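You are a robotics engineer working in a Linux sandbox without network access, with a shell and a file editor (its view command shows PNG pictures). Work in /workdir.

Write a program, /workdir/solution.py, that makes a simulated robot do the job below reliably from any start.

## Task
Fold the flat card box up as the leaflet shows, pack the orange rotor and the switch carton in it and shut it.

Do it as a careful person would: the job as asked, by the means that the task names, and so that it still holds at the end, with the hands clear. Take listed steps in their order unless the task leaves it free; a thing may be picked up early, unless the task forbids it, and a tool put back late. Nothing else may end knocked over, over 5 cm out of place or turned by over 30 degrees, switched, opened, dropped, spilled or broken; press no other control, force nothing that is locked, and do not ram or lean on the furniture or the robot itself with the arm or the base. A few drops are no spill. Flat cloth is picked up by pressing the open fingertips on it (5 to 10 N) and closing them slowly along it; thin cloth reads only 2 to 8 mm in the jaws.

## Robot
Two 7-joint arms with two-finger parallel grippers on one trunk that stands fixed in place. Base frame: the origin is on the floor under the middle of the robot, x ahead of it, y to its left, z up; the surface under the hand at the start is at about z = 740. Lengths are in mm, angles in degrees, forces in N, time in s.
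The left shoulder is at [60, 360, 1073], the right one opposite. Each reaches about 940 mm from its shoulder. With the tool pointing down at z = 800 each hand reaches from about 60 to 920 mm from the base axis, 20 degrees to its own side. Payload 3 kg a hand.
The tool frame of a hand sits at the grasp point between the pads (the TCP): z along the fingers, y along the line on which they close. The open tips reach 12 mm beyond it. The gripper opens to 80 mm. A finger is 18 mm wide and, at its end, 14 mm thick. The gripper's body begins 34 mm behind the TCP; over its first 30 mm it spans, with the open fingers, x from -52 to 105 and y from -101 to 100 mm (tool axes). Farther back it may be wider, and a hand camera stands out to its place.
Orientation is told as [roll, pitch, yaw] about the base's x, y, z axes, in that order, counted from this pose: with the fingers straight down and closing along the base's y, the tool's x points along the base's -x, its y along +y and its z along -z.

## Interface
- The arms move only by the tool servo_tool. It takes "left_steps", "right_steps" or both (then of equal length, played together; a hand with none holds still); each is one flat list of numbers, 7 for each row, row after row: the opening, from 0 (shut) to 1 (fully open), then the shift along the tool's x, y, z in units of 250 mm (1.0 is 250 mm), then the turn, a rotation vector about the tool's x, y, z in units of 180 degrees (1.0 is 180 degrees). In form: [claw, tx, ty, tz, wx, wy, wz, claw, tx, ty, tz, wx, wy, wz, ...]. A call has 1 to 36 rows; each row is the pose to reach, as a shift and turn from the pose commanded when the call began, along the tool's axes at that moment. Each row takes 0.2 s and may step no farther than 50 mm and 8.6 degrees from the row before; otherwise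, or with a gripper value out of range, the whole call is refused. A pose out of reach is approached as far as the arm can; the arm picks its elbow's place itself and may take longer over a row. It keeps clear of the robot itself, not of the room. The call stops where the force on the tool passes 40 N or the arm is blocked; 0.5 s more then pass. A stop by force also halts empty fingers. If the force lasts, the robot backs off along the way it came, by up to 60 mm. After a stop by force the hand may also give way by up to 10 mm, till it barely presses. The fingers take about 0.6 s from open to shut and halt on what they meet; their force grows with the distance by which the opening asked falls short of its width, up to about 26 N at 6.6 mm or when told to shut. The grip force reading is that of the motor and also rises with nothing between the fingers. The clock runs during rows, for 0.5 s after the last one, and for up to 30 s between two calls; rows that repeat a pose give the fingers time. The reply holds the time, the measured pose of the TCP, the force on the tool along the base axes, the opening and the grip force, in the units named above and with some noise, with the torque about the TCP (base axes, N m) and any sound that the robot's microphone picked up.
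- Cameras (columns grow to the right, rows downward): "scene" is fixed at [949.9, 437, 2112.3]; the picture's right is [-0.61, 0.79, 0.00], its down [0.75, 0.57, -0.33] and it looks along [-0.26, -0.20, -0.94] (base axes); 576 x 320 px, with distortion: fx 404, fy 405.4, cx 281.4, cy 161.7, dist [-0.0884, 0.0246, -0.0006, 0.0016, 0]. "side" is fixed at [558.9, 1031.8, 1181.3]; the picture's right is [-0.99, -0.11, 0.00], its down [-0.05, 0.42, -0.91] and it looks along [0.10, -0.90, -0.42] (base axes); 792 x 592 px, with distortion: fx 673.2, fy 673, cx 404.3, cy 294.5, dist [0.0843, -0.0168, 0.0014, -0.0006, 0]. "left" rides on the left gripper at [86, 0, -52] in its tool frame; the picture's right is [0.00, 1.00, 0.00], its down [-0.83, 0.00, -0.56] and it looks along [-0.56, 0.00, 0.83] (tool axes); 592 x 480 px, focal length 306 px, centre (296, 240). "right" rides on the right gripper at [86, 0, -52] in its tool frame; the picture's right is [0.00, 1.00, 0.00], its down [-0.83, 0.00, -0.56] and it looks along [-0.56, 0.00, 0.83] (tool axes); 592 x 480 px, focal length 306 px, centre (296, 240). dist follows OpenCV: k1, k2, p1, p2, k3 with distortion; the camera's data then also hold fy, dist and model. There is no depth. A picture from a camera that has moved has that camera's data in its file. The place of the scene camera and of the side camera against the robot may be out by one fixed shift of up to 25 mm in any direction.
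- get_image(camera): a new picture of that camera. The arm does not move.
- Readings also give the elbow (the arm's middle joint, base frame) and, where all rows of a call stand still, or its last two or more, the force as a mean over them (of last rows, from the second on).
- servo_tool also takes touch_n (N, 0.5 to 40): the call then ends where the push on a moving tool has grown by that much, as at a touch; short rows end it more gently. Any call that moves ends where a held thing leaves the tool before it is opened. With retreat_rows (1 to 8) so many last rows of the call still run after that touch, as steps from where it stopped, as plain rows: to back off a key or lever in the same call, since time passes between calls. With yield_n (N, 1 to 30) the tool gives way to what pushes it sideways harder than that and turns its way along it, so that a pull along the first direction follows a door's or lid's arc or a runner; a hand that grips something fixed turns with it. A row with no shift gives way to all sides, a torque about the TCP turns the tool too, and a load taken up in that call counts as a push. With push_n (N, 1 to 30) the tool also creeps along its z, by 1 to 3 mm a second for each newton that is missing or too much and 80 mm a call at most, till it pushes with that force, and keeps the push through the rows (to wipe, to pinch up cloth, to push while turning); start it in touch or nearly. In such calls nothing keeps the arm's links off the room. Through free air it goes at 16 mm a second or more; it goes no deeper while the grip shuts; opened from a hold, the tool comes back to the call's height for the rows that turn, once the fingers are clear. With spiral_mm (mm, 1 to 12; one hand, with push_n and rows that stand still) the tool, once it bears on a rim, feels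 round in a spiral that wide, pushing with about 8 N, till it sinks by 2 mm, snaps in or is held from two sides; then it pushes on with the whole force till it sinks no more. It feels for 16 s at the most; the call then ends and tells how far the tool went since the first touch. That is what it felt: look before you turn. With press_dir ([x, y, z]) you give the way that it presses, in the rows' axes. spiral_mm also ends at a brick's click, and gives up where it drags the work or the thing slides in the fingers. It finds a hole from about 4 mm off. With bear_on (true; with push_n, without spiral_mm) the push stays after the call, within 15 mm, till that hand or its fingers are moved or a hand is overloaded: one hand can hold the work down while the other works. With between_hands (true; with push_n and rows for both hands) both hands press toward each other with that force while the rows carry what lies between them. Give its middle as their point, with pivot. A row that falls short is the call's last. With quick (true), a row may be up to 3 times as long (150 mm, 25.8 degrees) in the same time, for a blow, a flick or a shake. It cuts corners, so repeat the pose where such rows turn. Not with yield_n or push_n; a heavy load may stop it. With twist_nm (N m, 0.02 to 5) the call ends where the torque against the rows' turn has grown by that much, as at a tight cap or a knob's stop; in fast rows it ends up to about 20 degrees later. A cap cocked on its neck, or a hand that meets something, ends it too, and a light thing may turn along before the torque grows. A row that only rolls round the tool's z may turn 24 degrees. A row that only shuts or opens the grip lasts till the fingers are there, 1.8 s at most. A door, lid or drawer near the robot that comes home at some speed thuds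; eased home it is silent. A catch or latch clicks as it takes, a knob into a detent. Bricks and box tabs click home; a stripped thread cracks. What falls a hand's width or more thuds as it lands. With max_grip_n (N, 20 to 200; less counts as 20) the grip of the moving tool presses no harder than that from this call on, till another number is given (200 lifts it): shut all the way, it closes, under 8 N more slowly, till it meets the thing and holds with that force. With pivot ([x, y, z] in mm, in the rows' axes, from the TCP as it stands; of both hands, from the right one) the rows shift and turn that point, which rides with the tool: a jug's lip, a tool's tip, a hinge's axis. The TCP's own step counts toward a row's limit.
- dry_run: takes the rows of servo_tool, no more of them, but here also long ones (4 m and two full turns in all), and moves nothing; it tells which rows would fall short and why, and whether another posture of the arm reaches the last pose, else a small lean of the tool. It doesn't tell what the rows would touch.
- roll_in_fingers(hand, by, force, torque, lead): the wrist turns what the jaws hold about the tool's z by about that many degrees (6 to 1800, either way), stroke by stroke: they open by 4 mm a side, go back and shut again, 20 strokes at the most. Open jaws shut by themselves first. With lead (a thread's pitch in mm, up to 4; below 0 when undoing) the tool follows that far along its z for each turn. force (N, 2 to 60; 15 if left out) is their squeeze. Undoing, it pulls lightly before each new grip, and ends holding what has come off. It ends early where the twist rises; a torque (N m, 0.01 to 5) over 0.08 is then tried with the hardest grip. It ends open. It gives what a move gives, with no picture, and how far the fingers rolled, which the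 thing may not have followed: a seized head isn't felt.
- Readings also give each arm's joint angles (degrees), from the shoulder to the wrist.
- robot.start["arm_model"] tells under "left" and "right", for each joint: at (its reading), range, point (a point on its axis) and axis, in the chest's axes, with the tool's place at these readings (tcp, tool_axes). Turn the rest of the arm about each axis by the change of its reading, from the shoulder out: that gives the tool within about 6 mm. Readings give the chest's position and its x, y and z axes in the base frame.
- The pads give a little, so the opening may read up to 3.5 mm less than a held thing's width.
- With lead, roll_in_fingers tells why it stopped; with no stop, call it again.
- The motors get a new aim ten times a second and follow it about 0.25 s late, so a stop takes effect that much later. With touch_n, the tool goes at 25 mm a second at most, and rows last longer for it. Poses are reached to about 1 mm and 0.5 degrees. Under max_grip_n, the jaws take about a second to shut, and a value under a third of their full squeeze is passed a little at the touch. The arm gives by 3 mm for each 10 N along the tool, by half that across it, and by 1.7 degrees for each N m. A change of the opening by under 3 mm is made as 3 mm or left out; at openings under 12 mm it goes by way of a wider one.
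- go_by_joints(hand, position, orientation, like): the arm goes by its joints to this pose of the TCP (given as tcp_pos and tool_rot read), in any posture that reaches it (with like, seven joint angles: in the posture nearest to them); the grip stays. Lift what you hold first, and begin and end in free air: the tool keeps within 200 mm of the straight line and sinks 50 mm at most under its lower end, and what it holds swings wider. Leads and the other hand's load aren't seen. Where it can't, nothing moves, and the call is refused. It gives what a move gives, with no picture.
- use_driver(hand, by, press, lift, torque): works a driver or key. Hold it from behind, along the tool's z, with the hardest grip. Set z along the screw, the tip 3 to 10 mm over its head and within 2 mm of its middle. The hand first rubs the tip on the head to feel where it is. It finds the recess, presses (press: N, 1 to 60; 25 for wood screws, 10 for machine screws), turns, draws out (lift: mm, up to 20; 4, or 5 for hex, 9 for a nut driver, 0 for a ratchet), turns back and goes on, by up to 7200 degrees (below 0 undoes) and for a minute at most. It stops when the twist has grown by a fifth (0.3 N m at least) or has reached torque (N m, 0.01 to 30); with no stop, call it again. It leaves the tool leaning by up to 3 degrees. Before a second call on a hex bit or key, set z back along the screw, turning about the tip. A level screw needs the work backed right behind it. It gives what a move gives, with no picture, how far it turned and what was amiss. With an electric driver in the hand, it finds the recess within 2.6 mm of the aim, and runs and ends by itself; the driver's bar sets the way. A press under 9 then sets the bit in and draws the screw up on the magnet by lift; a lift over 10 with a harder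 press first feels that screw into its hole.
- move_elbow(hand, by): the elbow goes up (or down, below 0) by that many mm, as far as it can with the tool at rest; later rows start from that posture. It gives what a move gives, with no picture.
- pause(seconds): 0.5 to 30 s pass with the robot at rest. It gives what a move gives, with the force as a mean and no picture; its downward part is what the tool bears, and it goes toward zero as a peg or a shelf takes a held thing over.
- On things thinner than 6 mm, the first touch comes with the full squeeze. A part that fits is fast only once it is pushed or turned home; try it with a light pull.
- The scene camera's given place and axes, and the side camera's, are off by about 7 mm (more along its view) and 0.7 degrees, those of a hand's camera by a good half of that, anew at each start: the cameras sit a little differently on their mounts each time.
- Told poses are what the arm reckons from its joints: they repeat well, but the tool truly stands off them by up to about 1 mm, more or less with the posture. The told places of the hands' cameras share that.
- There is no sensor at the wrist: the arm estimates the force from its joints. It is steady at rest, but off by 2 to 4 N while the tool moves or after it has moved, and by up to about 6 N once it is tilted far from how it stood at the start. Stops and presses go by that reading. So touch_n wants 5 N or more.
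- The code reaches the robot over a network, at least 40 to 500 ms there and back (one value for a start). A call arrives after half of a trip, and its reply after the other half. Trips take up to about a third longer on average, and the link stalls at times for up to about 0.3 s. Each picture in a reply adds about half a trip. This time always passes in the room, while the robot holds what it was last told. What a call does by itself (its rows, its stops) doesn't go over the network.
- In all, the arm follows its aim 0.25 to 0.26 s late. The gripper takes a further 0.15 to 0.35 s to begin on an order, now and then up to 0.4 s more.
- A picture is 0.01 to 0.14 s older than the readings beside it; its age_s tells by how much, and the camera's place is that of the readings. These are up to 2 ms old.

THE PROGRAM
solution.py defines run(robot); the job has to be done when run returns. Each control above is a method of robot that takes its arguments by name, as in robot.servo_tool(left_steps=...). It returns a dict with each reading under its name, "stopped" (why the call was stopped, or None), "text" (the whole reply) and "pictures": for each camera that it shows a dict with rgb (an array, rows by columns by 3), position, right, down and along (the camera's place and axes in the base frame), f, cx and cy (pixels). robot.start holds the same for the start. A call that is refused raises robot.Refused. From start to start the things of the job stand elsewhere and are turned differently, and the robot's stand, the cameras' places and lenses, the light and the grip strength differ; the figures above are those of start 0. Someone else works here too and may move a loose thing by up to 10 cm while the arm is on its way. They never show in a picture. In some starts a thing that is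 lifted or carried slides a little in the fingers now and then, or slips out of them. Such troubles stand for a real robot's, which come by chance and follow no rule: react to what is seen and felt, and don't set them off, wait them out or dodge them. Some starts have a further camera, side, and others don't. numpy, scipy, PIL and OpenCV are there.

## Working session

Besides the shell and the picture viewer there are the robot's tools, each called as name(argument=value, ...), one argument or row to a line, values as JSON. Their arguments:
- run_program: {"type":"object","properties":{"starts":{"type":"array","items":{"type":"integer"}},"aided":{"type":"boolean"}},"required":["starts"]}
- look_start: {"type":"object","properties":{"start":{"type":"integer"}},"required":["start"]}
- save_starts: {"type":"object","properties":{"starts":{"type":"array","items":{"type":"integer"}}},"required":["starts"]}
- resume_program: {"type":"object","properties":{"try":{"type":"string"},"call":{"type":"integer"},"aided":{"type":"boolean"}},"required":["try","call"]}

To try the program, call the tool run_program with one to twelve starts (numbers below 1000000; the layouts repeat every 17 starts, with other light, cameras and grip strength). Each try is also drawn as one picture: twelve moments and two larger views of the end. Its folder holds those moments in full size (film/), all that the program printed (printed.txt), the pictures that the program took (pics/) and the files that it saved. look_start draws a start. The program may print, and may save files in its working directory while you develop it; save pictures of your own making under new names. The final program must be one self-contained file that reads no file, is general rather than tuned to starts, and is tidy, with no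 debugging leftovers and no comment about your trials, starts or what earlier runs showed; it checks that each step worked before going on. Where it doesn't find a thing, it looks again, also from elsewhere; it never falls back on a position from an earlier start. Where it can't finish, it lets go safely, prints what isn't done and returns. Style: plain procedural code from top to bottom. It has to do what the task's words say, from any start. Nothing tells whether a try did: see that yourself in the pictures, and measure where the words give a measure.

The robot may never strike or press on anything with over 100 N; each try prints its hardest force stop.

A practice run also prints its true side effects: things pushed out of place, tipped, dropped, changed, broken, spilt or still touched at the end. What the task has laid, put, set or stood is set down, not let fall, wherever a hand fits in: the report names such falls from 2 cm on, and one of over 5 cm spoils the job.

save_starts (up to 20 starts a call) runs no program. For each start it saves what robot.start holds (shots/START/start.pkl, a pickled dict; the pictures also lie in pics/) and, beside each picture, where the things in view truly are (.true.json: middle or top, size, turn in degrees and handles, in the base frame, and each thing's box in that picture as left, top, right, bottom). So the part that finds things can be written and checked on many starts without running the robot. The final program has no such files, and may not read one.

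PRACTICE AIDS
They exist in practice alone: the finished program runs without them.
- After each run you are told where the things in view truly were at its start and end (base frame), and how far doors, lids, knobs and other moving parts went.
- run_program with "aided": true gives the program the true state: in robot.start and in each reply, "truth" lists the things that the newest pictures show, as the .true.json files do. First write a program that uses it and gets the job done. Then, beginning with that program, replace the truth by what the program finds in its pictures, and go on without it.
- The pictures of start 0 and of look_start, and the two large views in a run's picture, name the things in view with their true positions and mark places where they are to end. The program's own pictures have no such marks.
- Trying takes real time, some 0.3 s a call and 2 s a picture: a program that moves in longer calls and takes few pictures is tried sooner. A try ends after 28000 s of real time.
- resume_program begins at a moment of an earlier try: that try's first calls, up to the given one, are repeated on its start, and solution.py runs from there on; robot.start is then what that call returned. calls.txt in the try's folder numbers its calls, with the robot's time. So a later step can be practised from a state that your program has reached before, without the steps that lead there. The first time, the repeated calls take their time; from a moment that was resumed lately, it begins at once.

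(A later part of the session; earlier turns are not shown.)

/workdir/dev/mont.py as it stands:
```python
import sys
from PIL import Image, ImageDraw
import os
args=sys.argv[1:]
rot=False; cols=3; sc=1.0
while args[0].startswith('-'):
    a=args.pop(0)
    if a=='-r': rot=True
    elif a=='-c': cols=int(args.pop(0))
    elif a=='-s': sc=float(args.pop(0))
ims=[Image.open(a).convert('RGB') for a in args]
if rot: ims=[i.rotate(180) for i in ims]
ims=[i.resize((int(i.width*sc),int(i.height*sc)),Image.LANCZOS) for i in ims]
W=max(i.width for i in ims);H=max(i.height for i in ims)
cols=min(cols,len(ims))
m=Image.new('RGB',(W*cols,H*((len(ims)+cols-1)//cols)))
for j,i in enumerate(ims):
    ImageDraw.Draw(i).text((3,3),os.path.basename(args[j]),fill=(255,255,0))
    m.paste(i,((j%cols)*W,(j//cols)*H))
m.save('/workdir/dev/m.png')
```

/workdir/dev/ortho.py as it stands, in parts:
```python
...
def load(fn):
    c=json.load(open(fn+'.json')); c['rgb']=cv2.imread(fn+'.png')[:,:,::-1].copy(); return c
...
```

run_program(
  starts=[0],
)

```text
start 0: the program ran to its end; ended at 20 s after 13 calls; force stops 0; side effects: none; picture: runs/003_start0/film.png
truly, at the start (base frame, mm): flat card box middle [639.0, 216.0, 741.0], turned 23.0 degrees; orange rotor middle [727.0, -183.0, 749.0], turned 5.0 degrees; flat card box inside top [638.0, 217.0, 743.0], turned 23.0 degrees; switch carton middle [779.0, -59.0, 749.0], turned 52.0 degrees; flat card box left back ear middle [487.0, 274.0, 741.0], turned to 0.0 degrees (shut 90.0, open 0.0); flat card box back wall middle [595.0, 320.0, 741.0], turned to -0.0 degrees (shut 90.0, open 0.0); flat card box left side middle [530.0, 170.0, 741.0], turned to 0.0 degrees (shut 90.0, open 0.0); flat card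 box left lid wing middle [453.0, 381.0, 741.0], turned to 0.0 degrees (shut 90.0, open 0.0); flat card box lid middle [553.0, 420.0, 741.0], turned to -0.0 degrees (shut 90.0, open 0.0); flat card box left front ear middle [574.0, 66.0, 741.0], turned to -0.0 degrees (shut 90.0, open 0.0); flat card box right back ear middle [704.0, 365.0, 741.0], turned to 0.0 degrees (shut 90.0, open 0.0); flat card box front wall middle [683.0, 111.0, 741.0], turned to -0.0 degrees (shut 90.0, open 0.0); flat card box right side middle [748.0, 262.0, 741.0], turned to -0.0 degrees (shut 90.0, open 0.0); flat card box inner wall middle [706.0, 57.0, 741.0], turned to -0.0 degrees (shut 90.0, open 0.0); flat card box wall top middle [695.0, 84.0, 741.0], turned to -0.0 degrees (shut 90.0, open 0.0); flat card box right lid wing middle [651.0, 465.0, 741.0], turned to 0.0 degrees (shut 90.0, open 0.0)
truly, at the end (base frame, mm): flat card box middle [639.0, 216.0, 741.0], turned 23.0 degrees; orange rotor middle [727.0, -183.0, 749.0], turned 5.0 degrees; flat card box inside top [638.0, 217.0, 743.0], turned 23.0 degrees; switch carton middle [779.0, -59.0, 749.0], turned 52.0 degrees; flat card box lid flap middle [513.0, 515.0, 741.0], turned to 0.0 degrees (shut 90.0, open 0.0); flat card box lid middle [553.0, 420.0, 741.0], turned to -0.0 degrees (shut 90.0, open 0.0); flat card box right lid wing middle [651.0, 465.0, 741.0], turned to 0.0 degrees (shut 90.0, open 0.0); flat card box left lid wing middle [453.0, 381.0, 741.0], turned to 0.0 degrees (shut 90.0, open 0.0); flat card box back wall middle [595.0, 320.0, 741.0], turned to -0.0 degrees (shut 90.0, open 0.0); flat card box right back ear middle [704.0, 365.0, 741.0], turned to 0.0 degrees (shut 90.0, open 0.0);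 flat card box left back ear middle [487.0, 274.0, 741.0], turned to 0.0 degrees (shut 90.0, open 0.0); flat card box right side middle [748.0, 262.0, 741.0], turned to -0.0 degrees (shut 90.0, open 0.0); flat card box inner wall middle [706.0, 57.0, 741.0], turned to -0.0 degrees (shut 90.0, open 0.0); flat card box left side middle [530.0, 170.0, 741.0], turned to 0.0 degrees (shut 90.0, open 0.0); flat card box left front ear middle [574.0, 66.0, 741.0], turned to -0.0 degrees (shut 90.0, open 0.0); flat card box wall top middle [695.0, 84.0, 741.0], turned to -0.0 degrees (shut 90.0, open 0.0)
truly, parts that move: flat card box left back ear turns from 90 (shut) to 0 (open) degrees: 0 at the start, 0 to 0 on the way, 0 at the end; flat card box back wall turns from 90 (shut) to 0 (open) degrees: -0 at the start, -0 to -0 on the way, -0 at the end; flat card box left side turns from 90 (shut) to 0 (open) degrees: 0 at the start, 0 to 0 on the way, 0 at the end; flat card box left lid wing turns from 90 (shut) to 0 (open) degrees: 0 at the start, 0 to 0 on the way, 0 at the end; flat card box lid turns from 90 (shut) to 0 (open) degrees: -0 at the start, -0 to -0 on the way, -0 at the end; flat card box left front ear turns from 90 (shut) to 0 (open) degrees: -0 at the start, -0 to -0 on the way, -0 at the end; flat card box right back ear turns from 90 (shut) to 0 (open) degrees: 0 at the start, 0 to 0 on the way, 0 at the end; flat card box front wall turns from 90 (shut) to 0 (open) degrees: -0 at the start, -0 to -0 on the way, -0 at the end
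clock: 4.9
left_tcp_pos: [574.8, 880.0, 1129.5]
left_tool_rot: [0.0, 0.1, -0.1]
left_wrist_force: [-1.5, -1.9, -2.0]
left_wrist_torque: [0.18, -0.2, -0.1]
left_gripper_width: 0.0
left_finger_force: 18.9
left_joint angles: [-33.6, 38.3, -20.2, 56.1, 12.4, 87.5, -50.4]
left_elbow: [258.1, 525.9, 1273.1]
right_tcp_pos: [658.4, -164.0, 1017.0]
right_tool_rot: [0.0, -0.1, 0.0]
right_wrist_force: [0.4, 0.0, -0.2]
right_wrist_torque: [0.04, -0.04, -0.03]
right_gripper_width: 79.9
right_finger_force: 0.1
right_joint angles: [13.3, 16.8, 5.3, 104.4, -1.8, 58.8, 19.3]
right_elbow: [224.1, -312.9, 1351.7]
left joints allow a turn about the tool's z of: [160.0, -180.0]
chest position: [-0.1, 0.3, 1073.1]
chest axes: [[1.0, 0.0002, 0.0001], [-0.0002, 1.0, -0.0001], [-0.0001, 0.0001, 1.0]]
clock: 8.4
left_tcp_pos: [575.4, 879.9, 1129.9]
left_tool_rot: [0.0, -0.3, 90.0]
left_wrist_force: [-2.4, -0.9, -0.4]
left_wrist_torque: [0.06, -0.25, -0.05]
left_gripper_width: 0.0
left_finger_force: 19.7
left_joint angles: [-27.2, 40.0, -31.8, 56.3, 19.6, 88.1, 36.9]
left_elbow: [269.0, 515.9, 1269.8]
right_tcp_pos: [658.4, -164.2, 1016.9]
right_tool_rot: [0.0, 0.0, 0.0]
right_wrist_force: [0.5, 0.4, -0.5]
right_wrist_torque: [0.01, -0.01, -0.01]
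right_gripper_width: 79.9
right_finger_force: 0.0
right_joint angles: [13.3, 16.8, 5.3, 104.4, -1.8, 58.9, 19.3]
right_elbow: [224.1, -314.0, 1352.0]
left joints allow a turn about the tool's z of: [250.0, -90.0]
chest position: [-0.0, 0.1, 1073.1]
chest axes: [[1.0, 0.0, 0.0], [0.0, 1.0, 0.0], [0.0, 0.0, 1.0]]
```

```bash
cd /workdir/runs/003_start0/pics; ls *.png; python3 ../../../dev/mont.py -c 3 -s 0.65 $(ls *.png | grep -v ^000)
```

```text
000_left.png
000_right.png
000_scene.png
000_side.png
003_side.png
006_side.png
010_side.png
013_side.png
015_side.png
016_left.png
```

View /workdir/dev/m.png

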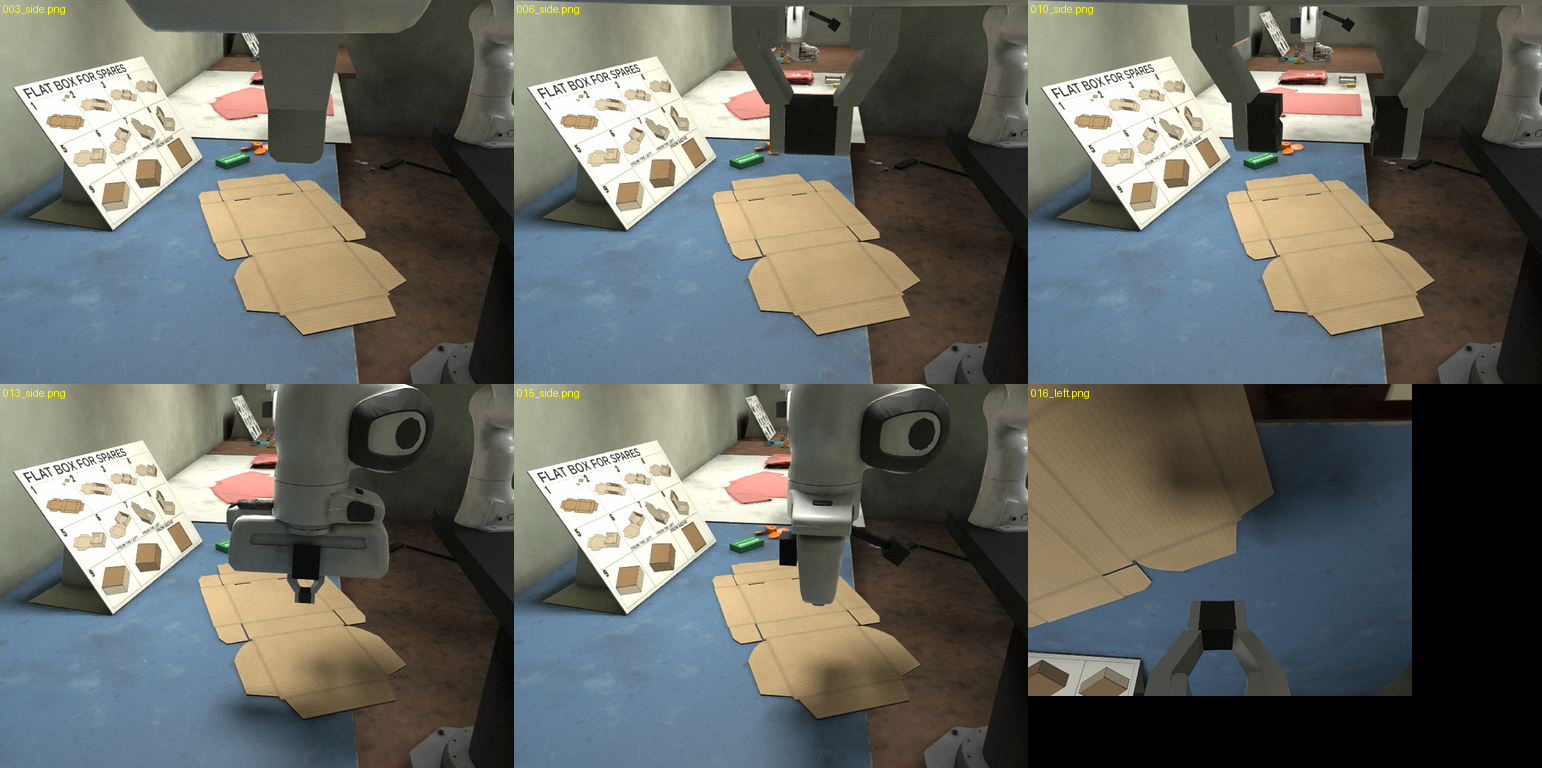

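```bash
cd /workdir; cat > dev/lib.py <<'E'
import numpy as np, cv2, json, pickle, time
from scipy.spatial.transform import Rotation as Rot
R0 = np.diag([-1.0, 1.0, -1.0])
S = {}
np.set_printoptions(precision=1, suppress=True, linewidth=200)
def rx(a): return Rot.from_euler('x', a, degrees=True).as_matrix()
def ry(a): return Rot.from_euler('y', a, degrees=True).as_matrix()
def rz(a): return Rot.from_euler('z', a, degrees=True).as_matrix()
def rpy2R(r): return Rot.from_euler('xyz', r, degrees=True).as_matrix() @ R0
def R2rpy(R): return Rot.from_matrix(R @ R0.T).as_euler('xyz', degrees=True)
def meas(h):
    r = S['last']; return np.array(r[h + '_tcp_pos'], float), rpy2R(r[h + '_tool_rot'])
def sync(h):
    S[h]['p'], S[h]['R'] = meas(h)
def init(robot):
    S['robot'] = robot; S['last'] = robot.start; S['T'] = {}
    for h in ('left', 'right'):
        S[h] = dict(g=min(1, max(0, robot.start[h + '_gripper_width'] / 80))); sync(h)
        if S[h]['g'] < 0.01: S[h]['g'] = 0
    note(robot.start); setbox()
def note(r):
    if 'left_tcp_pos' in r: S['last'] = r
    for t in r.get('truth') or []: S['T'][t['name'].replace('flat card box ', '')] = t
    S['seen'] = [t['name'].replace('flat card box ', '') for t in r.get('truth') or []]
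    return r
def setbox():
    T = S['T']; b = T['flat card box']; yaw = b['yaw']; c = np.array(b['centre'], float)
    S['Bp'] = np.array([c[0], c[1], 740.0]); S['BR'] = rz(yaw)
def B(p): return S['Bp'] + S['BR'] @ np.array(p, float)
def toB(p): return S['BR'].T @ (np.array(p, float) - S['Bp'])
def pose(pt, R, off=(0, 0, 12), g=None):
    """tool pose that puts the tool point off at box point pt, R in box axes"""
    Rw = S['BR'] @ R
    return (B(pt) - Rw @ np.array(off, float), Rw, g)
def go(left=None, right=None, step=40, rstep=8, hold=0, **kw):
    W = {h: (w if isinstance(w, list) else [w]) for h, w in (('left', left), ('right', right)) if w is not None}
    n = max(len(w) for w in W.values())
    cur = {h: (S[h]['p'], S[h]['R'], S[h]['g']) for h in W}; seq = {h: [] for h in W}
    for i in range(n):
        seg = {}; m = 1
        for h, w in W.items():
            p0, Ra, g0 = cur[h]; p, R, g = w[min(i, len(w) - 1)]
            p = p0 if p is None else np.array(p, float); R = Ra if R is None else R; g = g0 if g is None else g
            rv = Rot.from_matrix(Ra.T @ R).as_rotvec(); seg[h] = (p0, Ra, p - p0, rv, g); cur[h] = (p, R, g)
            m = max(m, int(np.ceil(np.linalg.norm(p - p0) / step - 1e-6)), int(np.ceil(np.degrees(np.linalg.norm(rv)) / rstep - 1e-6)))
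        for h, (p0, Ra, d, rv, g) in seg.items():
            seq[h] += [(p0 + d * k / m, Ra @ Rot.from_rotvec(rv * k / m).as_matrix(), g) for k in range(1, m + 1)]
    for h in W: seq[h] += [seq[h][-1]] * hold
    N = len(seq[h])
    for a in range(0, N, 36):
        args = {}
        for h in W:
            c = S[h]; rows = []
            for p, R, g in seq[h][a:a + 36]:
                rows += [g] + list(c['R'].T @ (p - c['p']) / 250) + list(Rot.from_matrix(c['R'].T @ R).as_rotvec() / np.pi)
            args[h + '_steps'] = [float(x) for x in rows]
        r = note(S['robot'].servo_tool(**args, **kw))
        for h in W:
            S[h]['p'], S[h]['R'], S[h]['g'] = seq[h][a:a + 36][-1]
            if r['stopped'] or 'push_n' in kw: sync(h)
        extra = [l for l in r['text'].split('\n') if not l.startswith(('left_', 'right_', 'chest', 'clock', 'left joints', 'right joints'))]
        if r['stopped'] or extra: print('   >>', r['stopped'], ' | '.join(extra)[:400])
        if r['stopped']: break
    return r
def pic(c): return note(S['robot'].get_image(camera=c))
SHORT = {'left side': 'Ls', 'right side': 'Rs', 'left front ear': 'LF', 'right front ear': 'RF', 'left back ear': 'LB', 'right back ear': 'RB', 'front wall': 'fw', 'wall top': 'wt', 'inner wall': 'iw', 'back wall': 'bw', 'lid': 'lid', 'lid flap': 'flap', 'left lid wing': 'Lw', 'right lid wing': 'Rw'}
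def st(tag, hands=('left', 'right')):
    r = S['last']; s = '%s t=%.0f ' % (tag, r['clock'])
    for h in hands:
        p, R = meas(h); s += '%s%s F%s w%.0f ' % (h[0].upper(), toB(p + R[:, 2] * 12), S['BR'].T @ np.array(r[h + '_wrist_force']), r[h + '_gripper_width'])
    T = S['T']; b = T['flat card box']
    s += '| box %s y%s t%s ' % (toB(b['centre']), b['yaw'], b['tilt']) + ' '.join('%s=%.0f' % (v, T[k]['now']) for k, v in SHORT.items() if k in S['seen'] and abs(T[k]['now']) > 0.4)
    print(s)
E
cat dev/lib.py > solution.py; cat >> solution.py <<'E'
def run(robot):
    init(robot)
    RL = rx(-12) @ rz(-90) @ R0
    RR = ry(-3) @ rz(90) @ R0
    print(RL[:,2], RR[:,2], RR[:,1])
    off=(0,40,12)   # pad edge of the finger on -u
    go(left=pose([0,70,120],RL,g=0), right=pose([-155,-55,120],RR,off,g=1))
    go(left=pose([0,70,12],RL), right=pose([-155,-55,12],RR,off)); st('above')
    go(left=pose([0,70,-5],RL), touch_n=6, step=2); st('touchL')
    go(left=(None,None,None), push_n=15, bear_on=True, hold=5); st('bear')
    go(right=pose([-155,-55,-5],RR,off), touch_n=5, step=2); st('touchR')
    p,R=meas('right'); q=toB(p+R@np.array(off)); print('pad edge',q)
    z0=q[2]+1.0
    go(right=pose([-155,-55,z0],RR,off),hold=2); st('up')
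    for u in (-147,-145,-144,-143):
        go(right=pose([u,-55,z0],RR,off),hold=2,step=2); st('u%d'%u)
    pic('side'); pic('left')
    Rr=51.5
    for a in (3,6,10,20,30):
        go(right=pose([-91.5-Rr*np.cos(np.radians(a)),-55,z0+Rr*np.sin(np.radians(a))],RR,off),hold=2,step=2); st('a%d'%a)
    pic('side'); pic('left'); st('pic')
    go(right=pose([-165,-55,30],RR,off),hold=2,step=5); st('rel')
E
python3 -c "
import json
for s in range(17): print(s, json.load(open(f'/workdir/shots/{s}/pics/000_side.json'))['position'], json.load(open(f'/workdir/shots/{s}/pics/000_scene.json'))['position'])"
```

```text
0 [558.9, 1031.8, 1181.3] [949.9, 437.0, 2112.3]
1 [216.0, -1105.8, 1084.4] [805.2, 85.2, 1716.6]
2 [294.2, 935.5, 1134.4] [891.2, 284.1, 1739.7]
3 [150.2, 1243.1, 1410.2] [673.6, 348.2, 1796.9]
4 [234.2, 864.6, 1055.6] [452.0, 24.4, 1765.1]
5 [227.5, -871.0, 1114.9] [243.9, 523.5, 2036.4]
6 [136.1, 805.9, 1186.0] [506.3, 185.4, 1756.4]
7 [44.0, -1017.8, 1096.7] [746.2, -193.7, 1786.6]
8 [86.1, -545.1, 1245.1] [751.6, -49.0, 1777.3]
9 [192.5, 730.4, 1243.1] [804.3, 72.6, 1812.3]
10 [252.3, -623.2, 1252.2] [856.9, 136.7, 1716.3]
11 [193.5, 814.2, 1031.4] [820.4, 118.7, 1690.4]
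12 [132.8, -880.7, 1229.1] [660.5, 324.7, 1775.4]
13 [248.9, 860.1, 1250.5] [421.9, 56.3, 1777.2]
14 [71.6, 869.9, 1101.2] [398.4, 100.2, 1825.8]
15 [218.8, 858.6, 1214.0] [329.7, 206.7, 2113.8]
16 [462.8, -726.2, 1098.9] [333.5, -19.1, 1745.7]
```

run_program(
  starts=[1],
  aided=true,
)

```text
start 1: the program ran to its end; ended at 36 s after 20 calls; force stops 0; side effects: spares is still touched; picture: runs/004_start1/film.png
truly, at the start (base frame, mm): flat card box middle [599.0, 76.0, 741.0], turned 0.0 degrees; orange rotor middle [602.0, -228.0, 749.0], turned -91.0 degrees; flat card box inside top [599.0, 77.0, 743.0], turned 0.0 degrees; switch carton middle [424.0, -190.0, 749.0], turned -151.0 degrees; flat card box left side middle [481.0, 76.0, 741.0], turned to 0.0 degrees (shut 90.0, open 0.0); flat card box inner wall middle [598.0, -97.0, 741.0], turned to -0.0 degrees (shut 90.0, open 0.0); flat card box left back ear middle [482.0, 189.0, 741.0], turned to 0.0 degrees (shut 90.0, open 0.0); flat card box back wall middle [600.0, 189.0, 741.0], turned to -0.0 degrees (shut 90.0, open 0.0); flat card box wall top middle [599.0, -68.0, 741.0], turned to -0.0 degrees (shut 90.0, open 0.0); flat card box left front ear middle [481.0, -36.0, 741.0], turned to -0.0 degrees (shut 90.0, open 0.0); flat card box front wall middle [599.0, -38.0, 741.0], turned to -0.0 degrees (shut 90.0, open 0.0); flat card box left lid wing middle [493.0, 301.0, 741.0], turned to 0.0 degrees (shut 90.0, open 0.0); flat card box right side middle [717.0, 75.0, 741.0], turned to 0.0 degrees (shut 90.0, open 0.0); flat card box lid middle [600.0, 297.0, 741.0], turned to 0.0 degrees (shut 90.0, open 0.0); flat card box right back ear middle [718.0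, 188.0, 741.0], turned to 0.0 degrees (shut 90.0, open 0.0); flat card box right front ear middle [717.0, -38.0, 741.0], turned to -0.0 degrees (shut 90.0, open 0.0)
truly, at the end (base frame, mm): flat card box middle [601.0, 74.0, 741.0], turned 0.0 degrees; orange rotor middle [602.0, -228.0, 749.0], turned -91.0 degrees; flat card box inside top [601.0, 76.0, 743.0], turned 0.0 degrees; switch carton middle [424.0, -190.0, 749.0], turned -151.0 degrees; flat card box back wall middle [601.0, 188.0, 741.0], turned to 0.0 degrees (shut 90.0, open 0.0); flat card box left side middle [483.0, 75.0, 742.0], turned to 0.0 degrees (shut 90.0, open 0.0); flat card box left front ear middle [482.0, -38.0, 742.0], turned to -0.0 degrees (shut 90.0, open 0.0); flat card box left back ear middle [483.0, 187.0, 742.0], turned to 0.0 degrees (shut 90.0, open 0.0); flat card box right back ear middle [719.0, 186.0, 742.0], turned to 0.0 degrees (shut 90.0, open 0.0); flat card box right side middle [719.0, 74.0, 742.0], turned to 0.0 degrees (shut 90.0, open 0.0); flat card box front wall middle [600.0, -39.0, 742.0], turned to -0.0 degrees (shut 90.0, open 0.0); flat card box lid middle [602.0, 296.0, 741.0], turned to -0.0 degrees (shut 90.0, open 0.0); flat card box wall top middle [600.0, -69.0, 741.0], turned to 0.0 degrees (shut 90.0, open 0.0); flat card box inner wall middle [600.0, -98.0, 741.0], turned to 0.0 degrees (shut 90.0, open 0.0); flat card box left lid wing middle [494.0, 300.0, 742.0], turned to 0.0 degrees (shut 90.0, open 0.0); flat card box right lid wing middle [710.0, 299.0, 742.0], turned to 0.0 degrees (shut 90.0, open 0.0)
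truly, parts that move: flat card box left side turns from 90 (shut) to 0 (open) degrees: 0 at the start, 0 to 0 on the way, 0 at the end; flat card box inner wall turns from 90 (shut) to 0 (open) degrees: -0 at the start, -0 to -0 on the way, 0 at the end; flat card box left back ear turns from 90 (shut) to 0 (open) degrees: 0 at the start, 0 to 0 on the way, 0 at the end; flat card box back wall turns from 90 (shut) to 0 (open) degrees: -0 at the start, -0 to -0 on the way, 0 at the end; flat card box wall top turns from 90 (shut) to 0 (open) degrees: -0 at the start, -0 to -0 on the way, 0 at the end; flat card box left front ear turns from 90 (shut) to 0 (open) degrees: -0 at the start, -0 to -0 on the way, -0 at the end; flat card box front wall turns from 90 (shut) to 0 (open) degrees: -0 at the start, -0 to -0 on the way, -0 at the end; flat card box left lid wing turns from 90 (shut) to 0 (open) degrees: 0 at the start, 0 to 0 on the way, 0 at the end
eft hand): the force on the tool changed by as much as was asked; the commanded pose now lies on the row's line, as far along as the tool got stopped in row 7 (left hand): the force on the tool changed by as much as was asked; the commanded pose now lies on the row's line, as far along as the tool got
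touchL t=7 L[ 0.4 69.7  5.5] F[0.4 2.9 0.5] w0 R[-115.   -54.8   14.2] F[ 0.9 -0.7 -0.9] w80 | box [0. 0. 1.] y0.0 t0 
bear t=10 L[ 0.9 69.3  5.2] F[-3.4  6.1 14.9] w0 R[-115.3  -54.7   14.4] F[ 0.9 -0.6 -0.8] w80 | box [ 1. -1.  1.] y0.0 t0 
   >> stopped in row 8 (right hand): the force on the tool changed by as much as was asked; the commanded pose now lies on the row's line, as far along as the tool got stopped in row 8 (right hand): the force on the tool changed by as much as was asked; the commanded pose now lies on the row's line, as far along as the tool got
touchR t=12 L[ 1.3 69.1  5.3] F[-2.9  5.8 14.7] w0 R[-115.5  -54.3    3.2] F[ 0.8  0.2 -0.3] w80 | box [ 1. -1.  1.] y0.0 t0 
pad edge [-155.4  -54.4    1.2]
up t=14 L[ 1.4 69.   5.3] F[-2.6  5.6 14.7] w0 R[-114.9  -55.4    3.6] F[ 1.1  0.  -0.6] w80 | box [ 1. -1.  1.] y0.0 t0 
u-147 t=16 L[ 1.5 68.9  5.3] F[-2.2  5.3 14.5] w0 R[-107.2  -55.7    4. ] F[ 0.  -0.1 -1.1] w80 | box [ 1. -1.  1.] y0.0 t0 
u-145 t=18 L[ 1.5 68.8  5.3] F[-1.8  5.1 14.1] w0 R[-104.4  -55.4    4.6] F[ 0.7 -0.2 -0.6] w80 | box [ 1. -1.  1.] y0.0 t0 
u-144 t=19 L[ 1.6 68.7  5.3] F[-1.8  5.  14.4] w0 R[-104.   -55.3    3.2] F[ 0.9  0.2 -0.7] w80 | box [ 1. -1.  1.] y0.0 t0 
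u-143 t=21 L[ 1.7 68.7  5.3] F[-1.5  4.8 14.2] w0 R[-103.5  -55.3    3.4] F[-0.3  0.1 -0.7] w80 | box [ 2. -1.  1.] y0.0 t0 
a3 t=24 L[ 1.9 68.6  5.3] F[-1.   4.5 14.2] w0 R[-102.5  -55.2    6.2] F[ 0.8  0.6 -0.2] w80 | box [ 2. -1.  1.] y0.0 t0 
a6 t=25 L[ 1.8 68.6  5.4] F[-0.9  4.4 14.2] w0 R[-102.6  -56.1    8.9] F[ 0.3  0.6 -0.6] w80 | box [ 2. -1.  1.] y0.0 t0 
a10 t=27 L[ 1.8 68.6  5.4] F[-0.8  4.2 14. ] w0 R[-101.9  -56.1   13. ] F[ 0.4  0.4 -0.3] w80 | box [ 2. -1.  1.] y0.0 t0 
a20 t=30 L[ 1.8 68.5  5.4] F[-0.6  4.2 14. ] w0 R[-99.7 -55.6  21.6] F[ 0.   0.9 -0.5] w80 | box [ 2. -2.  1.] y0.0 t0 
a30 t=32 L[ 1.9 68.5  5.4] F[-0.5  4.  14. ] w0 R[-95.6 -55.4  30.2] F[0.6 0.6 0.4] w80 | box [ 2. -2.  1.] y0.0 t0 
pic t=32 L[ 1.9 68.5  5.4] F[-0.5  4.  14. ] w0 R[-95.6 -55.4  30.2] F[0.6 0.6 0.4] w80 | box [ 2. -2.  1.] y0.0 t0 
rel t=36 L[ 1.9 68.4  5.4] F[-0.3  3.8 13.9] w0 R[-124.6  -56.2   31.4] F[ 0.9  0.4 -0.1] w80 | box [ 2. -2.  1.] y0.0 t0
```

```bash
cd /workdir; sed -i "s/if r\['stopped'\] or extra: print('   >>', r\['stopped'\], ' | '.join(extra)\[:400\])/if extra: print('   >>', ' | '.join(extra).replace('the force on the tool changed by as much as was asked; the commanded pose now lies on the row'+chr(39)+'s line, as far along as the tool got','touch')[:300])/" dev/lib.py
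cat dev/lib.py > solution.py; cat >> solution.py <<'E'
def run(robot):
    init(robot)
    RL = rx(-12) @ rz(-90) @ R0
    RR = ry(-3) @ rz(90) @ R0
    off=(0,40,12)   # pad edge of the finger on -u
    go(left=pose([0,70,120],RL,g=0), right=pose([-155,-55,120],RR,off,g=1))
    go(left=pose([0,70,12],RL), right=pose([-155,-55,12],RR,off)); st('above')
    go(left=pose([0,70,4],RL), step=3)
    go(left=(None,None,None), push_n=15, bear_on=True, hold=8, press_dir=list(map(float,RL.T@[0,0,-1]))); st('bear')
    for z in (3,2,1,0,-1,-2):
        go(right=pose([-155,-55,z],RR,off),hold=2); st('z%d'%z,['right'])
    z0=-0.5
    for u in (-150,-147,-145,-143,-142,-141,-140,-139):
        go(right=pose([u,-55,z0],RR,off),hold=2,step=2); st('u%d'%u)
    pic('side'); pic('left')
    Rr=47.5
    for a in (3,6,10,20,30):
        go(right=pose([-91.5-Rr*np.cos(np.radians(a)),-55,z0+Rr*np.sin(np.radians(a))],RR,off),hold=2,step=2); st('a%d'%a)
    pic('side'); pic('left'); st('pic')
    go(right=pose([-165,-55,30],RR,off),hold=2,step=5); st('rel')
E
```

```text
(no output)
```

run_program(
  starts=[1],
  aided=true,
)

```text
start 1: the program ran to its end; ended at 48 s after 28 calls; force stops 0; side effects: spares is still touched; picture: runs/005_start1/film.png
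truly, at the start (base frame, mm): flat card box middle [599.0, 76.0, 741.0], turned 0.0 degrees; orange rotor middle [602.0, -228.0, 749.0], turned -91.0 degrees; flat card box inside top [599.0, 77.0, 743.0], turned 0.0 degrees; switch carton middle [424.0, -190.0, 749.0], turned -151.0 degrees; flat card box left side middle [481.0, 76.0, 741.0], turned to 0.0 degrees (shut 90.0, open 0.0); flat card box inner wall middle [598.0, -97.0, 741.0], turned to -0.0 degrees (shut 90.0, open 0.0); flat card box left back ear middle [482.0, 189.0, 741.0], turned to 0.0 degrees (shut 90.0, open 0.0); flat card box back wall middle [600.0, 189.0, 741.0], turned to -0.0 degrees (shut 90.0, open 0.0); flat card box wall top middle [599.0, -68.0, 741.0], turned to -0.0 degrees (shut 90.0, open 0.0); flat card box left front ear middle [481.0, -36.0, 741.0], turned to -0.0 degrees (shut 90.0, open 0.0); flat card box front wall middle [599.0, -38.0, 741.0], turned to -0.0 degrees (shut 90.0, open 0.0); flat card box left lid wing middle [493.0, 301.0, 741.0], turned to 0.0 degrees (shut 90.0, open 0.0); flat card box right side middle [717.0, 75.0, 741.0], turned to 0.0 degrees (shut 90.0, open 0.0); flat card box lid middle [600.0, 297.0, 741.0], turned to 0.0 degrees (shut 90.0, open 0.0); flat card box right back ear middle [718.0, 188.0, 741.0], turned to 0.0 degrees (shut 90.0, open 0.0); flat card box right front ear middle [717.0, -38.0, 741.0], turned to -0.0 degrees (shut 90.0, open 0.0)
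truly, at the end (base frame, mm): flat card box middle [603.0, 75.0, 741.0], turned 0.0 degrees; orange rotor middle [602.0, -228.0, 749.0], turned -91.0 degrees; flat card box inside top [603.0, 77.0, 743.0], turned 0.0 degrees; switch carton middle [424.0, -190.0, 749.0], turned -151.0 degrees; flat card box back wall middle [602.0, 188.0, 741.0], turned to 0.0 degrees (shut 90.0, open 0.0); flat card box left side middle [485.0, 74.0, 742.0], turned to 0.8 degrees (shut 90.0, open 0.0); flat card box left front ear middle [486.0, -38.0, 742.0], turned to -0.0 degrees (shut 90.0, open 0.0); flat card box left back ear middle [484.0, 187.0, 742.0], turned to 0.5 degrees (shut 90.0, open 0.0); flat card box right back ear middle [720.0, 189.0, 742.0], turned to 0.7 degrees (shut 90.0, open 0.0); flat card box right side middle [721.0, 76.0, 741.0], turned to 0.0 degrees (shut 90.0, open 0.0); flat card box lid middle [601.0, 296.0, 741.0], turned to -0.0 degrees (shut 90.0, open 0.0); flat card box front wall middle [604.0, -38.0, 742.0], turned to 0.0 degrees (shut 90.0, open 0.0); flat card box wall top middle [604.0, -68.0, 742.0], turned to -0.0 degrees (shut 90.0, open 0.0); flat card box inner wall middle [604.0, -97.0, 742.0], turned to -0.0 degrees (shut 90.0, open 0.0); flat card box left lid wing middle [493.0, 299.0, 742.0], turned to 0.0 degrees (shut 90.0, open 0.0); flat card box right lid wing middle [709.0, 301.0, 742.0], turned to 0.0 degrees (shut 90.0, open 0.0)
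truly, parts that move: flat card box left side turns from 90 (shut) to 0 (open) degrees: 0 at the start, 0 to 4.1 on the way, 0.8 at the end; flat card box inner wall turns from 90 (shut) to 0 (open) degrees: -0 at the start, -0 to -0 on the way, -0 at the end; flat card box left back ear turns from 90 (shut) to 0 (open) degrees: 0 at the start, 0 to 0.5 on the way, 0.5 at the end; flat card box back wall turns from 90 (shut) to 0 (open) degrees: -0 at the start, -0 to 0.7 on the way, 0 at the end; flat card box wall top turns from 90 (shut) to 0 (open) degrees: -0 at the start, -0 to -0 on the way, -0 at the end; flat card box left front ear turns from 90 (shut) to 0 (open) degrees: -0 at the start, -0 to -0 on the way, -0 at the end; flat card box front wall turns from 90 (shut) to 0 (open) degrees: -0 at the start, -0 to -0 on the way, 0 at the end; flat card box left lid wing turns from 90 (shut) to 0 (open) degrees: 0 at the start, 0 to 0 on the way, 0 at the end
.2] F[-4.7  3.4 14.6] w0 R[-115.6  -55.    14.1] F[ 0.1 -0.3 -0.6] w80 | box [ 1. -1.  1.] y0.0 t0 
z3 t=11 R[-115.2  -55.     5.4] F[0.8 0.5 0.4] w80 | box [ 1. -1.  1.] y0.0 t0 
z2 t=12 R[-115.5  -55.1    4.5] F[0.7 0.5 0.7] w80 | box [ 1. -1.  1.] y0.0 t0 
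z1 t=14 R[-115.7  -55.     3.9] F[0.4 0.6 0.8] w80 | box [ 1. -1.  1.] y0.0 t0 
z0 t=16 R[-115.7  -55.2    3.1] F[0.1 0.7 0.7] w80 | box [ 1. -1.  1.] y0.0 t0 
z-1 t=17 R[-115.7  -55.2    2.9] F[0.6 0.4 3.7] w80 | box [ 1. -1.  1.] y0.0 t0 
z-2 t=19 R[-115.8  -55.2    2.8] F[ 0.1 -0.7  7.2] w80 | box [ 1. -1.  1.] y0.0 t0 
u-150 t=21 L[ 0.9 69.8  5.4] F[-2.6  3.4 14.2] w0 R[-112.2  -54.6    2.6] F[-3.7 -0.4  4.3] w80 | box [ 1. -1.  1.] y0.0 t0 
u-147 t=22 L[ 0.9 69.8  5.4] F[-2.4  3.3 14.1] w0 R[-109.   -55.     2.7] F[-4.   0.3  3.5] w80 | box [ 1. -1.  1.] y0.0 t0 
u-145 t=24 L[ 1.  69.8  5.4] F[-2.2  3.2 14.1] w0 R[-106.6  -54.9    2.8] F[-3.4  0.5  3.4] w80 | box [ 1. -1.  1.] y0.0 t0 
u-143 t=26 L[ 1.  69.7  5.4] F[-2.1  3.2 14. ] w0 R[-104.1  -54.9    2.6] F[-3.3  0.4  3.2] w80 | box [ 1. -1.  1.] y0.0 t0 
u-142 t=27 L[ 1.2 69.8  5.4] F[-1.8  3.1 14. ] w0 R[-103.4  -54.8    2.7] F[-4.2  0.   3.2] w80 | box [ 2. -1.  1.] y0.0 t0 
u-141 t=29 L[ 1.3 69.8  5.3] F[-2.3  3.5 14. ] w0 R[-103.2  -54.8    2.6] F[-5.6  0.   3.2] w80 | box [ 2. -1.  1.] y0.0 t0 
u-140 t=30 L[ 1.7 69.8  5.4] F[-1.7  3.3 13.9] w0 R[-102.9  -54.8    2.6] F[-7.1 -0.9  4.1] w80 | box [ 2. -1.  1.] y0.0 t0 
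u-139 t=32 L[ 1.8 69.8  5.3] F[-0.5  3.4 15.2] w0 R[-102.8  -54.7    2.6] F[-7.7 -1.2  4.6] w80 | box [ 2. -1.  1.] y0.0 t0 
a3 t=35 L[ 2.3 69.8  5.5] F[ 0.8  3.4 15.2] w0 R[-100.6  -56.2    2.9] F[-4.6 -0.2  0. ] w80 | box [ 3. -1.  1.] y0.0 t0 
a6 t=37 L[ 2.4 69.8  5.5] F[ 1.1  3.3 14.9] w0 R[-100.6  -56.     5.1] F[-3.2 -0.5 -1.1] w80 | box [ 4. -1.  1.] y0.0 t0 Ls=2
a10 t=39 L[ 2.5 69.8  5.6] F[ 1.4  3.2 14.9] w0 R[-100.1  -56.1    8.6] F[-2.6  0.2 -1.6] w80 | box [ 4. -1.  3.] y0.0 t1 Ls=4 RB=1 bw=1
a20 t=41 L[ 2.5 69.8  5.5] F[ 1.4  3.2 14.8] w0 R[-97.4 -55.   17.8] F[ 0.5 -0.8  0.3] w80 | box [ 4. -1.  1.] y0.0 t0 Ls=1 LB=0 RB=1
a30 t=43 L[ 2.5 69.8  5.5] F[ 1.3  3.3 14.8] w0 R[-93.4 -54.7  25.2] F[0.8 0.3 0.1] w80 | box [ 4. -1.  1.] y0.0 t0 Ls=1 LB=0 RB=1
pic t=43 L[ 2.5 69.8  5.5] F[ 1.3  3.3 14.8] w0 R[-93.4 -54.7  25.2] F[0.8 0.3 0.1] w80 | box [ 4. -1.  1.] y0.0 t0 Ls=1 LB=0 RB=1
rel t=48 L[ 2.4 69.7  5.5] F[ 1.2  3.2 14.9] w0 R[-125.9  -55.    32. ] F[0.6 0.5 0.1] w80 | box [ 4. -1.  1.] y0.0 t0 Ls=1 LB=0 RB=1
```

```bash
cd /workdir; head -12 runs/005*/printed.txt
```

```text
above t=5 L[-0.2 70.1 12. ] F[-0.6  1.9  0.1] w0 R[-114.8  -54.6   14.9] F[ 0.2  0.2 -0.7] w80 | box [0. 0. 1.] y0.0 t0 
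bear t=9 L[ 0.2 70.1  5.2] F[-4.7  3.4 14.6] w0 R[-115.6  -55.    14.1] F[ 0.1 -0.3 -0.6] w80 | box [ 1. -1.  1.] y0.0 t0 
z3 t=11 R[-115.2  -55.     5.4] F[0.8 0.5 0.4] w80 | box [ 1. -1.  1.] y0.0 t0 
z2 t=12 R[-115.5  -55.1    4.5] F[0.7 0.5 0.7] w80 | box [ 1. -1.  1.] y0.0 t0 
z1 t=14 R[-115.7  -55.     3.9] F[0.4 0.6 0.8] w80 | box [ 1. -1.  1.] y0.0 t0 
z0 t=16 R[-115.7  -55.2    3.1] F[0.1 0.7 0.7] w80 | box [ 1. -1.  1.] y0.0 t0 
z-1 t=17 R[-115.7  -55.2    2.9] F[0.6 0.4 3.7] w80 | box [ 1. -1.  1.] y0.0 t0 
z-2 t=19 R[-115.8  -55.2    2.8] F[ 0.1 -0.7  7.2] w80 | box [ 1. -1.  1.] y0.0 t0 
u-150 t=21 L[ 0.9 69.8  5.4] F[-2.6  3.4 14.2] w0 R[-112.2  -54.6    2.6] F[-3.7 -0.4  4.3] w80 | box [ 1. -1.  1.] y0.0 t0 
u-147 t=22 L[ 0.9 69.8  5.4] F[-2.4  3.3 14.1] w0 R[-109.   -55.     2.7] F[-4.   0.3  3.5] w80 | box [ 1. -1.  1.] y0.0 t0 
u-145 t=24 L[ 1.  69.8  5.4] F[-2.2  3.2 14.1] w0 R[-106.6  -54.9    2.8] F[-3.4  0.5  3.4] w80 | box [ 1. -1.  1.] y0.0 t0 
u-143 t=26 L[ 1.  69.7  5.4] F[-2.1  3.2 14. ] w0 R[-104.1  -54.9    2.6] F[-3.3  0.4  3.2] w80 | box [ 1. -1.  1.] y0.0 t0 
```

```bash
cd /workdir; cat dev/lib.py > solution.py; cat >> solution.py <<'E'
def run(robot):
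    init(robot)
    RL = rx(-12) @ rz(-90) @ R0
    RR = ry(-3) @ rz(90) @ R0
    off=(0,40,12)   # pad edge of the finger on -u
    V=-60
    go(left=pose([-60,55,120],RL,g=0), right=pose([-152,V,120],RR,off,g=1))
    go(left=pose([-60,55,12],RL), right=pose([-152,V,12],RR,off)); st('above')
    go(left=pose([-60,55,4],RL), step=3)
    go(left=(None,None,None), push_n=25, bear_on=True, hold=8, press_dir=list(map(float,RL.T@[0,0,-1]))); st('bear')
    z0=0
    go(right=pose([-152,V,z0],RR,off),hold=2,step=4); st('z')
    go(right=pose([-138,V,z0],RR,off),hold=1,step=4); st('u')
    Rr=46.5
    go(right=[pose([-91.5-Rr*np.cos(np.radians(a)),V,z0+Rr*np.sin(np.radians(a))],RR,off) for a in (3,6,10,15,20,25,30)],hold=2); st('a30')
    pic('side'); pic('left'); st('pic')
    go(right=[pose([-91.5-Rr*np.cos(np.radians(a)),V,z0+Rr*np.sin(np.radians(a))],RR,off) for a in (35,40,45)],hold=2); st('a45')
    for u in (-115,-105,-93):
        go(right=pose([u,V,33],RR,off),hold=2,step=4); st('u%d'%u)
    pic('side'); pic('left'); st('pic')
    for u in (-97,-101,-105,-110,-115,-120,-130,-150):
        go(right=pose([u,V,33],RR,off),hold=2,step=4); st('u%d'%u,['right'])
    note(robot.pause(seconds=10)); st('wait',['right'])
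E
```

```text
(no output)
```

run_program(
  starts=[1],
  aided=true,
)

```text
start 1: the program ran to its end; ended at 52 s after 24 calls; force stops 0; side effects: spares is still touched; picture: runs/006_start1/film.png
truly, at the start (base frame, mm): flat card box middle [599.0, 76.0, 741.0], turned 0.0 degrees; orange rotor middle [602.0, -228.0, 749.0], turned -91.0 degrees; flat card box inside top [599.0, 77.0, 743.0], turned 0.0 degrees; switch carton middle [424.0, -190.0, 749.0], turned -151.0 degrees; flat card box left side middle [481.0, 76.0, 741.0], turned to 0.0 degrees (shut 90.0, open 0.0); flat card box inner wall middle [598.0, -97.0, 741.0], turned to -0.0 degrees (shut 90.0, open 0.0); flat card box left back ear middle [482.0, 189.0, 741.0], turned to 0.0 degrees (shut 90.0, open 0.0); flat card box back wall middle [600.0, 189.0, 741.0], turned to -0.0 degrees (shut 90.0, open 0.0); flat card box wall top middle [599.0, -68.0, 741.0], turned to -0.0 degrees (shut 90.0, open 0.0); flat card box left front ear middle [481.0, -36.0, 741.0], turned to -0.0 degrees (shut 90.0, open 0.0); flat card box front wall middle [599.0, -38.0, 741.0], turned to -0.0 degrees (shut 90.0, open 0.0); flat card box left lid wing middle [493.0, 301.0, 741.0], turned to 0.0 degrees (shut 90.0, open 0.0); flat card box right side middle [717.0, 75.0, 741.0], turned to 0.0 degrees (shut 90.0, open 0.0); flat card box lid middle [600.0, 297.0, 741.0], turned to 0.0 degrees (shut 90.0, open 0.0); flat card box right back ear middle [718.0, 188.0, 741.0], turned to 0.0 degrees (shut 90.0, open 0.0); flat card box right front ear middle [717.0, -38.0, 741.0], turned to -0.0 degrees (shut 90.0, open 0.0)
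truly, at the end (base frame, mm): flat card box middle [604.0, 76.0, 741.0], turned 1.0 degrees; orange rotor middle [602.0, -228.0, 749.0], turned -91.0 degrees; flat card box inside top [604.0, 78.0, 743.0], turned 1.0 degrees; switch carton middle [424.0, -190.0, 749.0], turned -151.0 degrees; flat card box left front ear middle [487.0, -38.0, 742.0], turned to 0.0 degrees (shut 90.0, open 0.0); flat card box left side middle [485.0, 75.0, 742.0], turned to 0.9 degrees (shut 90.0, open 0.0); flat card box left back ear middle [484.0, 187.0, 742.0], turned to 0.0 degrees (shut 90.0, open 0.0); flat card box back wall middle [602.0, 189.0, 741.0], turned to 0.0 degrees (shut 90.0, open 0.0); flat card box front wall middle [605.0, -37.0, 742.0], turned to -0.0 degrees (shut 90.0, open 0.0); flat card box wall top middle [605.0, -67.0, 742.0], turned to -0.0 degrees (shut 90.0, open 0.0); flat card box inner wall middle [606.0, -96.0, 742.0], turned to -0.0 degrees (shut 90.0, open 0.0); flat card box left lid wing middle [493.0, 300.0, 741.0], turned to 0.0 degrees (shut 90.0, open 0.0); flat card box lid middle [601.0, 297.0, 742.0], turned to -0.0 degrees (shut 90.0, open 0.0); flat card box right back ear middle [720.0, 190.0, 742.0], turned to 0.0 degrees (shut 90.0, open 0.0); flat card box right side middle [722.0, 78.0, 742.0], turned to 0.0 degrees (shut 90.0, open 0.0); flat card box right lid wing middle [708.0, 302.0, 742.0], turned to 0.0 degrees (shut 90.0, open 0.0)
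truly, parts that move: flat card box left side turns from 90 (shut) to 0 (open) degrees: 0 at the start, 0 to 0.9 on the way, 0.9 at the end; flat card box inner wall turns from 90 (shut) to 0 (open) degrees: -0 at the start, -0 to -0 on the way, -0 at the end; flat card box left back ear turns from 90 (shut) to 0 (open) degrees: 0 at the start, 0 to 0 on the way, 0 at the end; flat card box back wall turns from 90 (shut) to 0 (open) degrees: -0 at the start, -0 to -0 on the way, 0 at the end; flat card box wall top turns from 90 (shut) to 0 (open) degrees: -0 at the start, -0 to -0 on the way, -0 at the end; flat card box left front ear turns from 90 (shut) to 0 (open) degrees: -0 at the start, -0 to -0 on the way, 0 at the end; flat card box front wall turns from 90 (shut) to 0 (open) degrees: -0 at the start, -0 to -0 on the way, -0 at the end; flat card box left lid wing turns from 90 (shut) to 0 (open) degrees: 0 at the start, 0 to 0 on the way, 0 at the end
above t=5 L[-59.4  55.   12.4] F[-0.6  1.6  0.1] w0 R[-112.1  -59.9   14.6] F[ 0.1  0.1 -0.8] w80 | box [0. 0. 1.] y0.0 t0 
bear t=9 L[-59.5  55.    5. ] F[-8.3  4.8 25.9] w0 R[-112.5  -60.1   14.5] F[ 0.1 -0.2 -1.3] w80 | box [ 1. -1.  1.] y0.0 t0 
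z t=11 L[-59.3  54.9   5.2] F[-7.2  4.2 25.3] w0 R[-112.7  -59.9    3. ] F[-1.1  0.8  2. ] w80 | box [ 1. -1.  1.] y0.0 t0 
u t=13 L[-57.8  55.1   5.3] F[-3.9  4.2 24.6] w0 R[-100.6  -60.7    2.8] F[-5.  -1.   2.4] w80 | box [3. 0. 1.] y1.0 t0 
a30 t=16 L[-57.3  55.1   5.3] F[-2.8  4.  24.1] w0 R[-92.2 -59.7  25.9] F[ 0.4  0.1 -0.2] w80 | box [4. 1. 1.] y1.0 t0 Ls=1
pic t=16 L[-57.3  55.1   5.3] F[-2.8  4.  24.1] w0 R[-92.2 -59.7  25.9] F[ 0.4  0.1 -0.2] w80 | box [4. 1. 1.] y1.0 t0 Ls=1
a45 t=19 L[-57.3  54.9   5.2] F[-2.5  3.8 24.1] w0 R[-85.1 -59.8  35.5] F[0.2 0.3 0.1] w80 | box [4. 1. 1.] y1.0 t0 Ls=1
u-115 t=21 L[-57.3  54.9   5.2] F[-2.4  3.7 24.1] w0 R[-76.1 -59.7  35.6] F[ 0.5 -0.6  0.4] w80 | box [4. 1. 1.] y1.0 t0 Ls=1
u-105 t=23 L[-57.2  54.8   5.2] F[-2.3  3.7 24. ] w0 R[-65.9 -60.   35.4] F[1.1 0.7 0.5] w80 | box [4. 1. 1.] y1.0 t0 Ls=1
u-93 t=25 L[-57.2  54.8   5.2] F[-2.1  3.6 24. ] w0 R[-53.4 -60.4  35.2] F[ 0.3  0.8 -0.4] w80 | box [4. 1. 1.] y1.0 t0 Ls=1
pic t=25 L[-57.2  54.8   5.2] F[-2.1  3.6 24. ] w0 R[-53.4 -60.4  35.2] F[ 0.3  0.8 -0.4] w80 | box [4. 0. 1.] y1.0 t0 Ls=1
u-97 t=28 R[-57.3 -59.5  35.5] F[ 1.1 -0.1 -0.5] w80 | box [4. 0. 1.] y1.0 t0 Ls=1
u-101 t=30 R[-61.9 -60.3  35.8] F[ 0.9  0.4 -0.9] w80 | box [4. 0. 1.] y1.0 t0 Ls=1
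u-105 t=32 R[-65.5 -59.6  36. ] F[ 0.8  0.5 -0.5] w80 | box [4. 0. 1.] y1.0 t0 Ls=1
u-110 t=33 R[-70.6 -60.2  35.6] F[1.2 0.4 0. ] w80 | box [4. 0. 1.] y1.0 t0 Ls=1
u-115 t=35 R[-75.7 -60.3  35.5] F[ 0.7 -0.2  0.6] w80 | box [4. 0. 1.] y1.0 t0 Ls=1
u-120 t=37 R[-80.7 -60.   36.1] F[ 1.2  0.2 -0.1] w80 | box [4. 0. 1.] y1.0 t0 Ls=1
u-130 t=39 R[-90.2 -60.2  35.7] F[ 1.3  0.2 -0.2] w80 | box [4. 0. 1.] y1.0 t0 Ls=1
u-150 t=41 R[-110.9  -60.3   35.7] F[ 0.9 -0.5 -0.1] w80 | box [4. 0. 1.] y1.0 t0 Ls=1
wait t=52 R[-110.9  -60.4   35.6] F[ 0.9 -0.5 -0.1] w80 | box [5. 0. 1.] y1.0 t0 Ls=1
```

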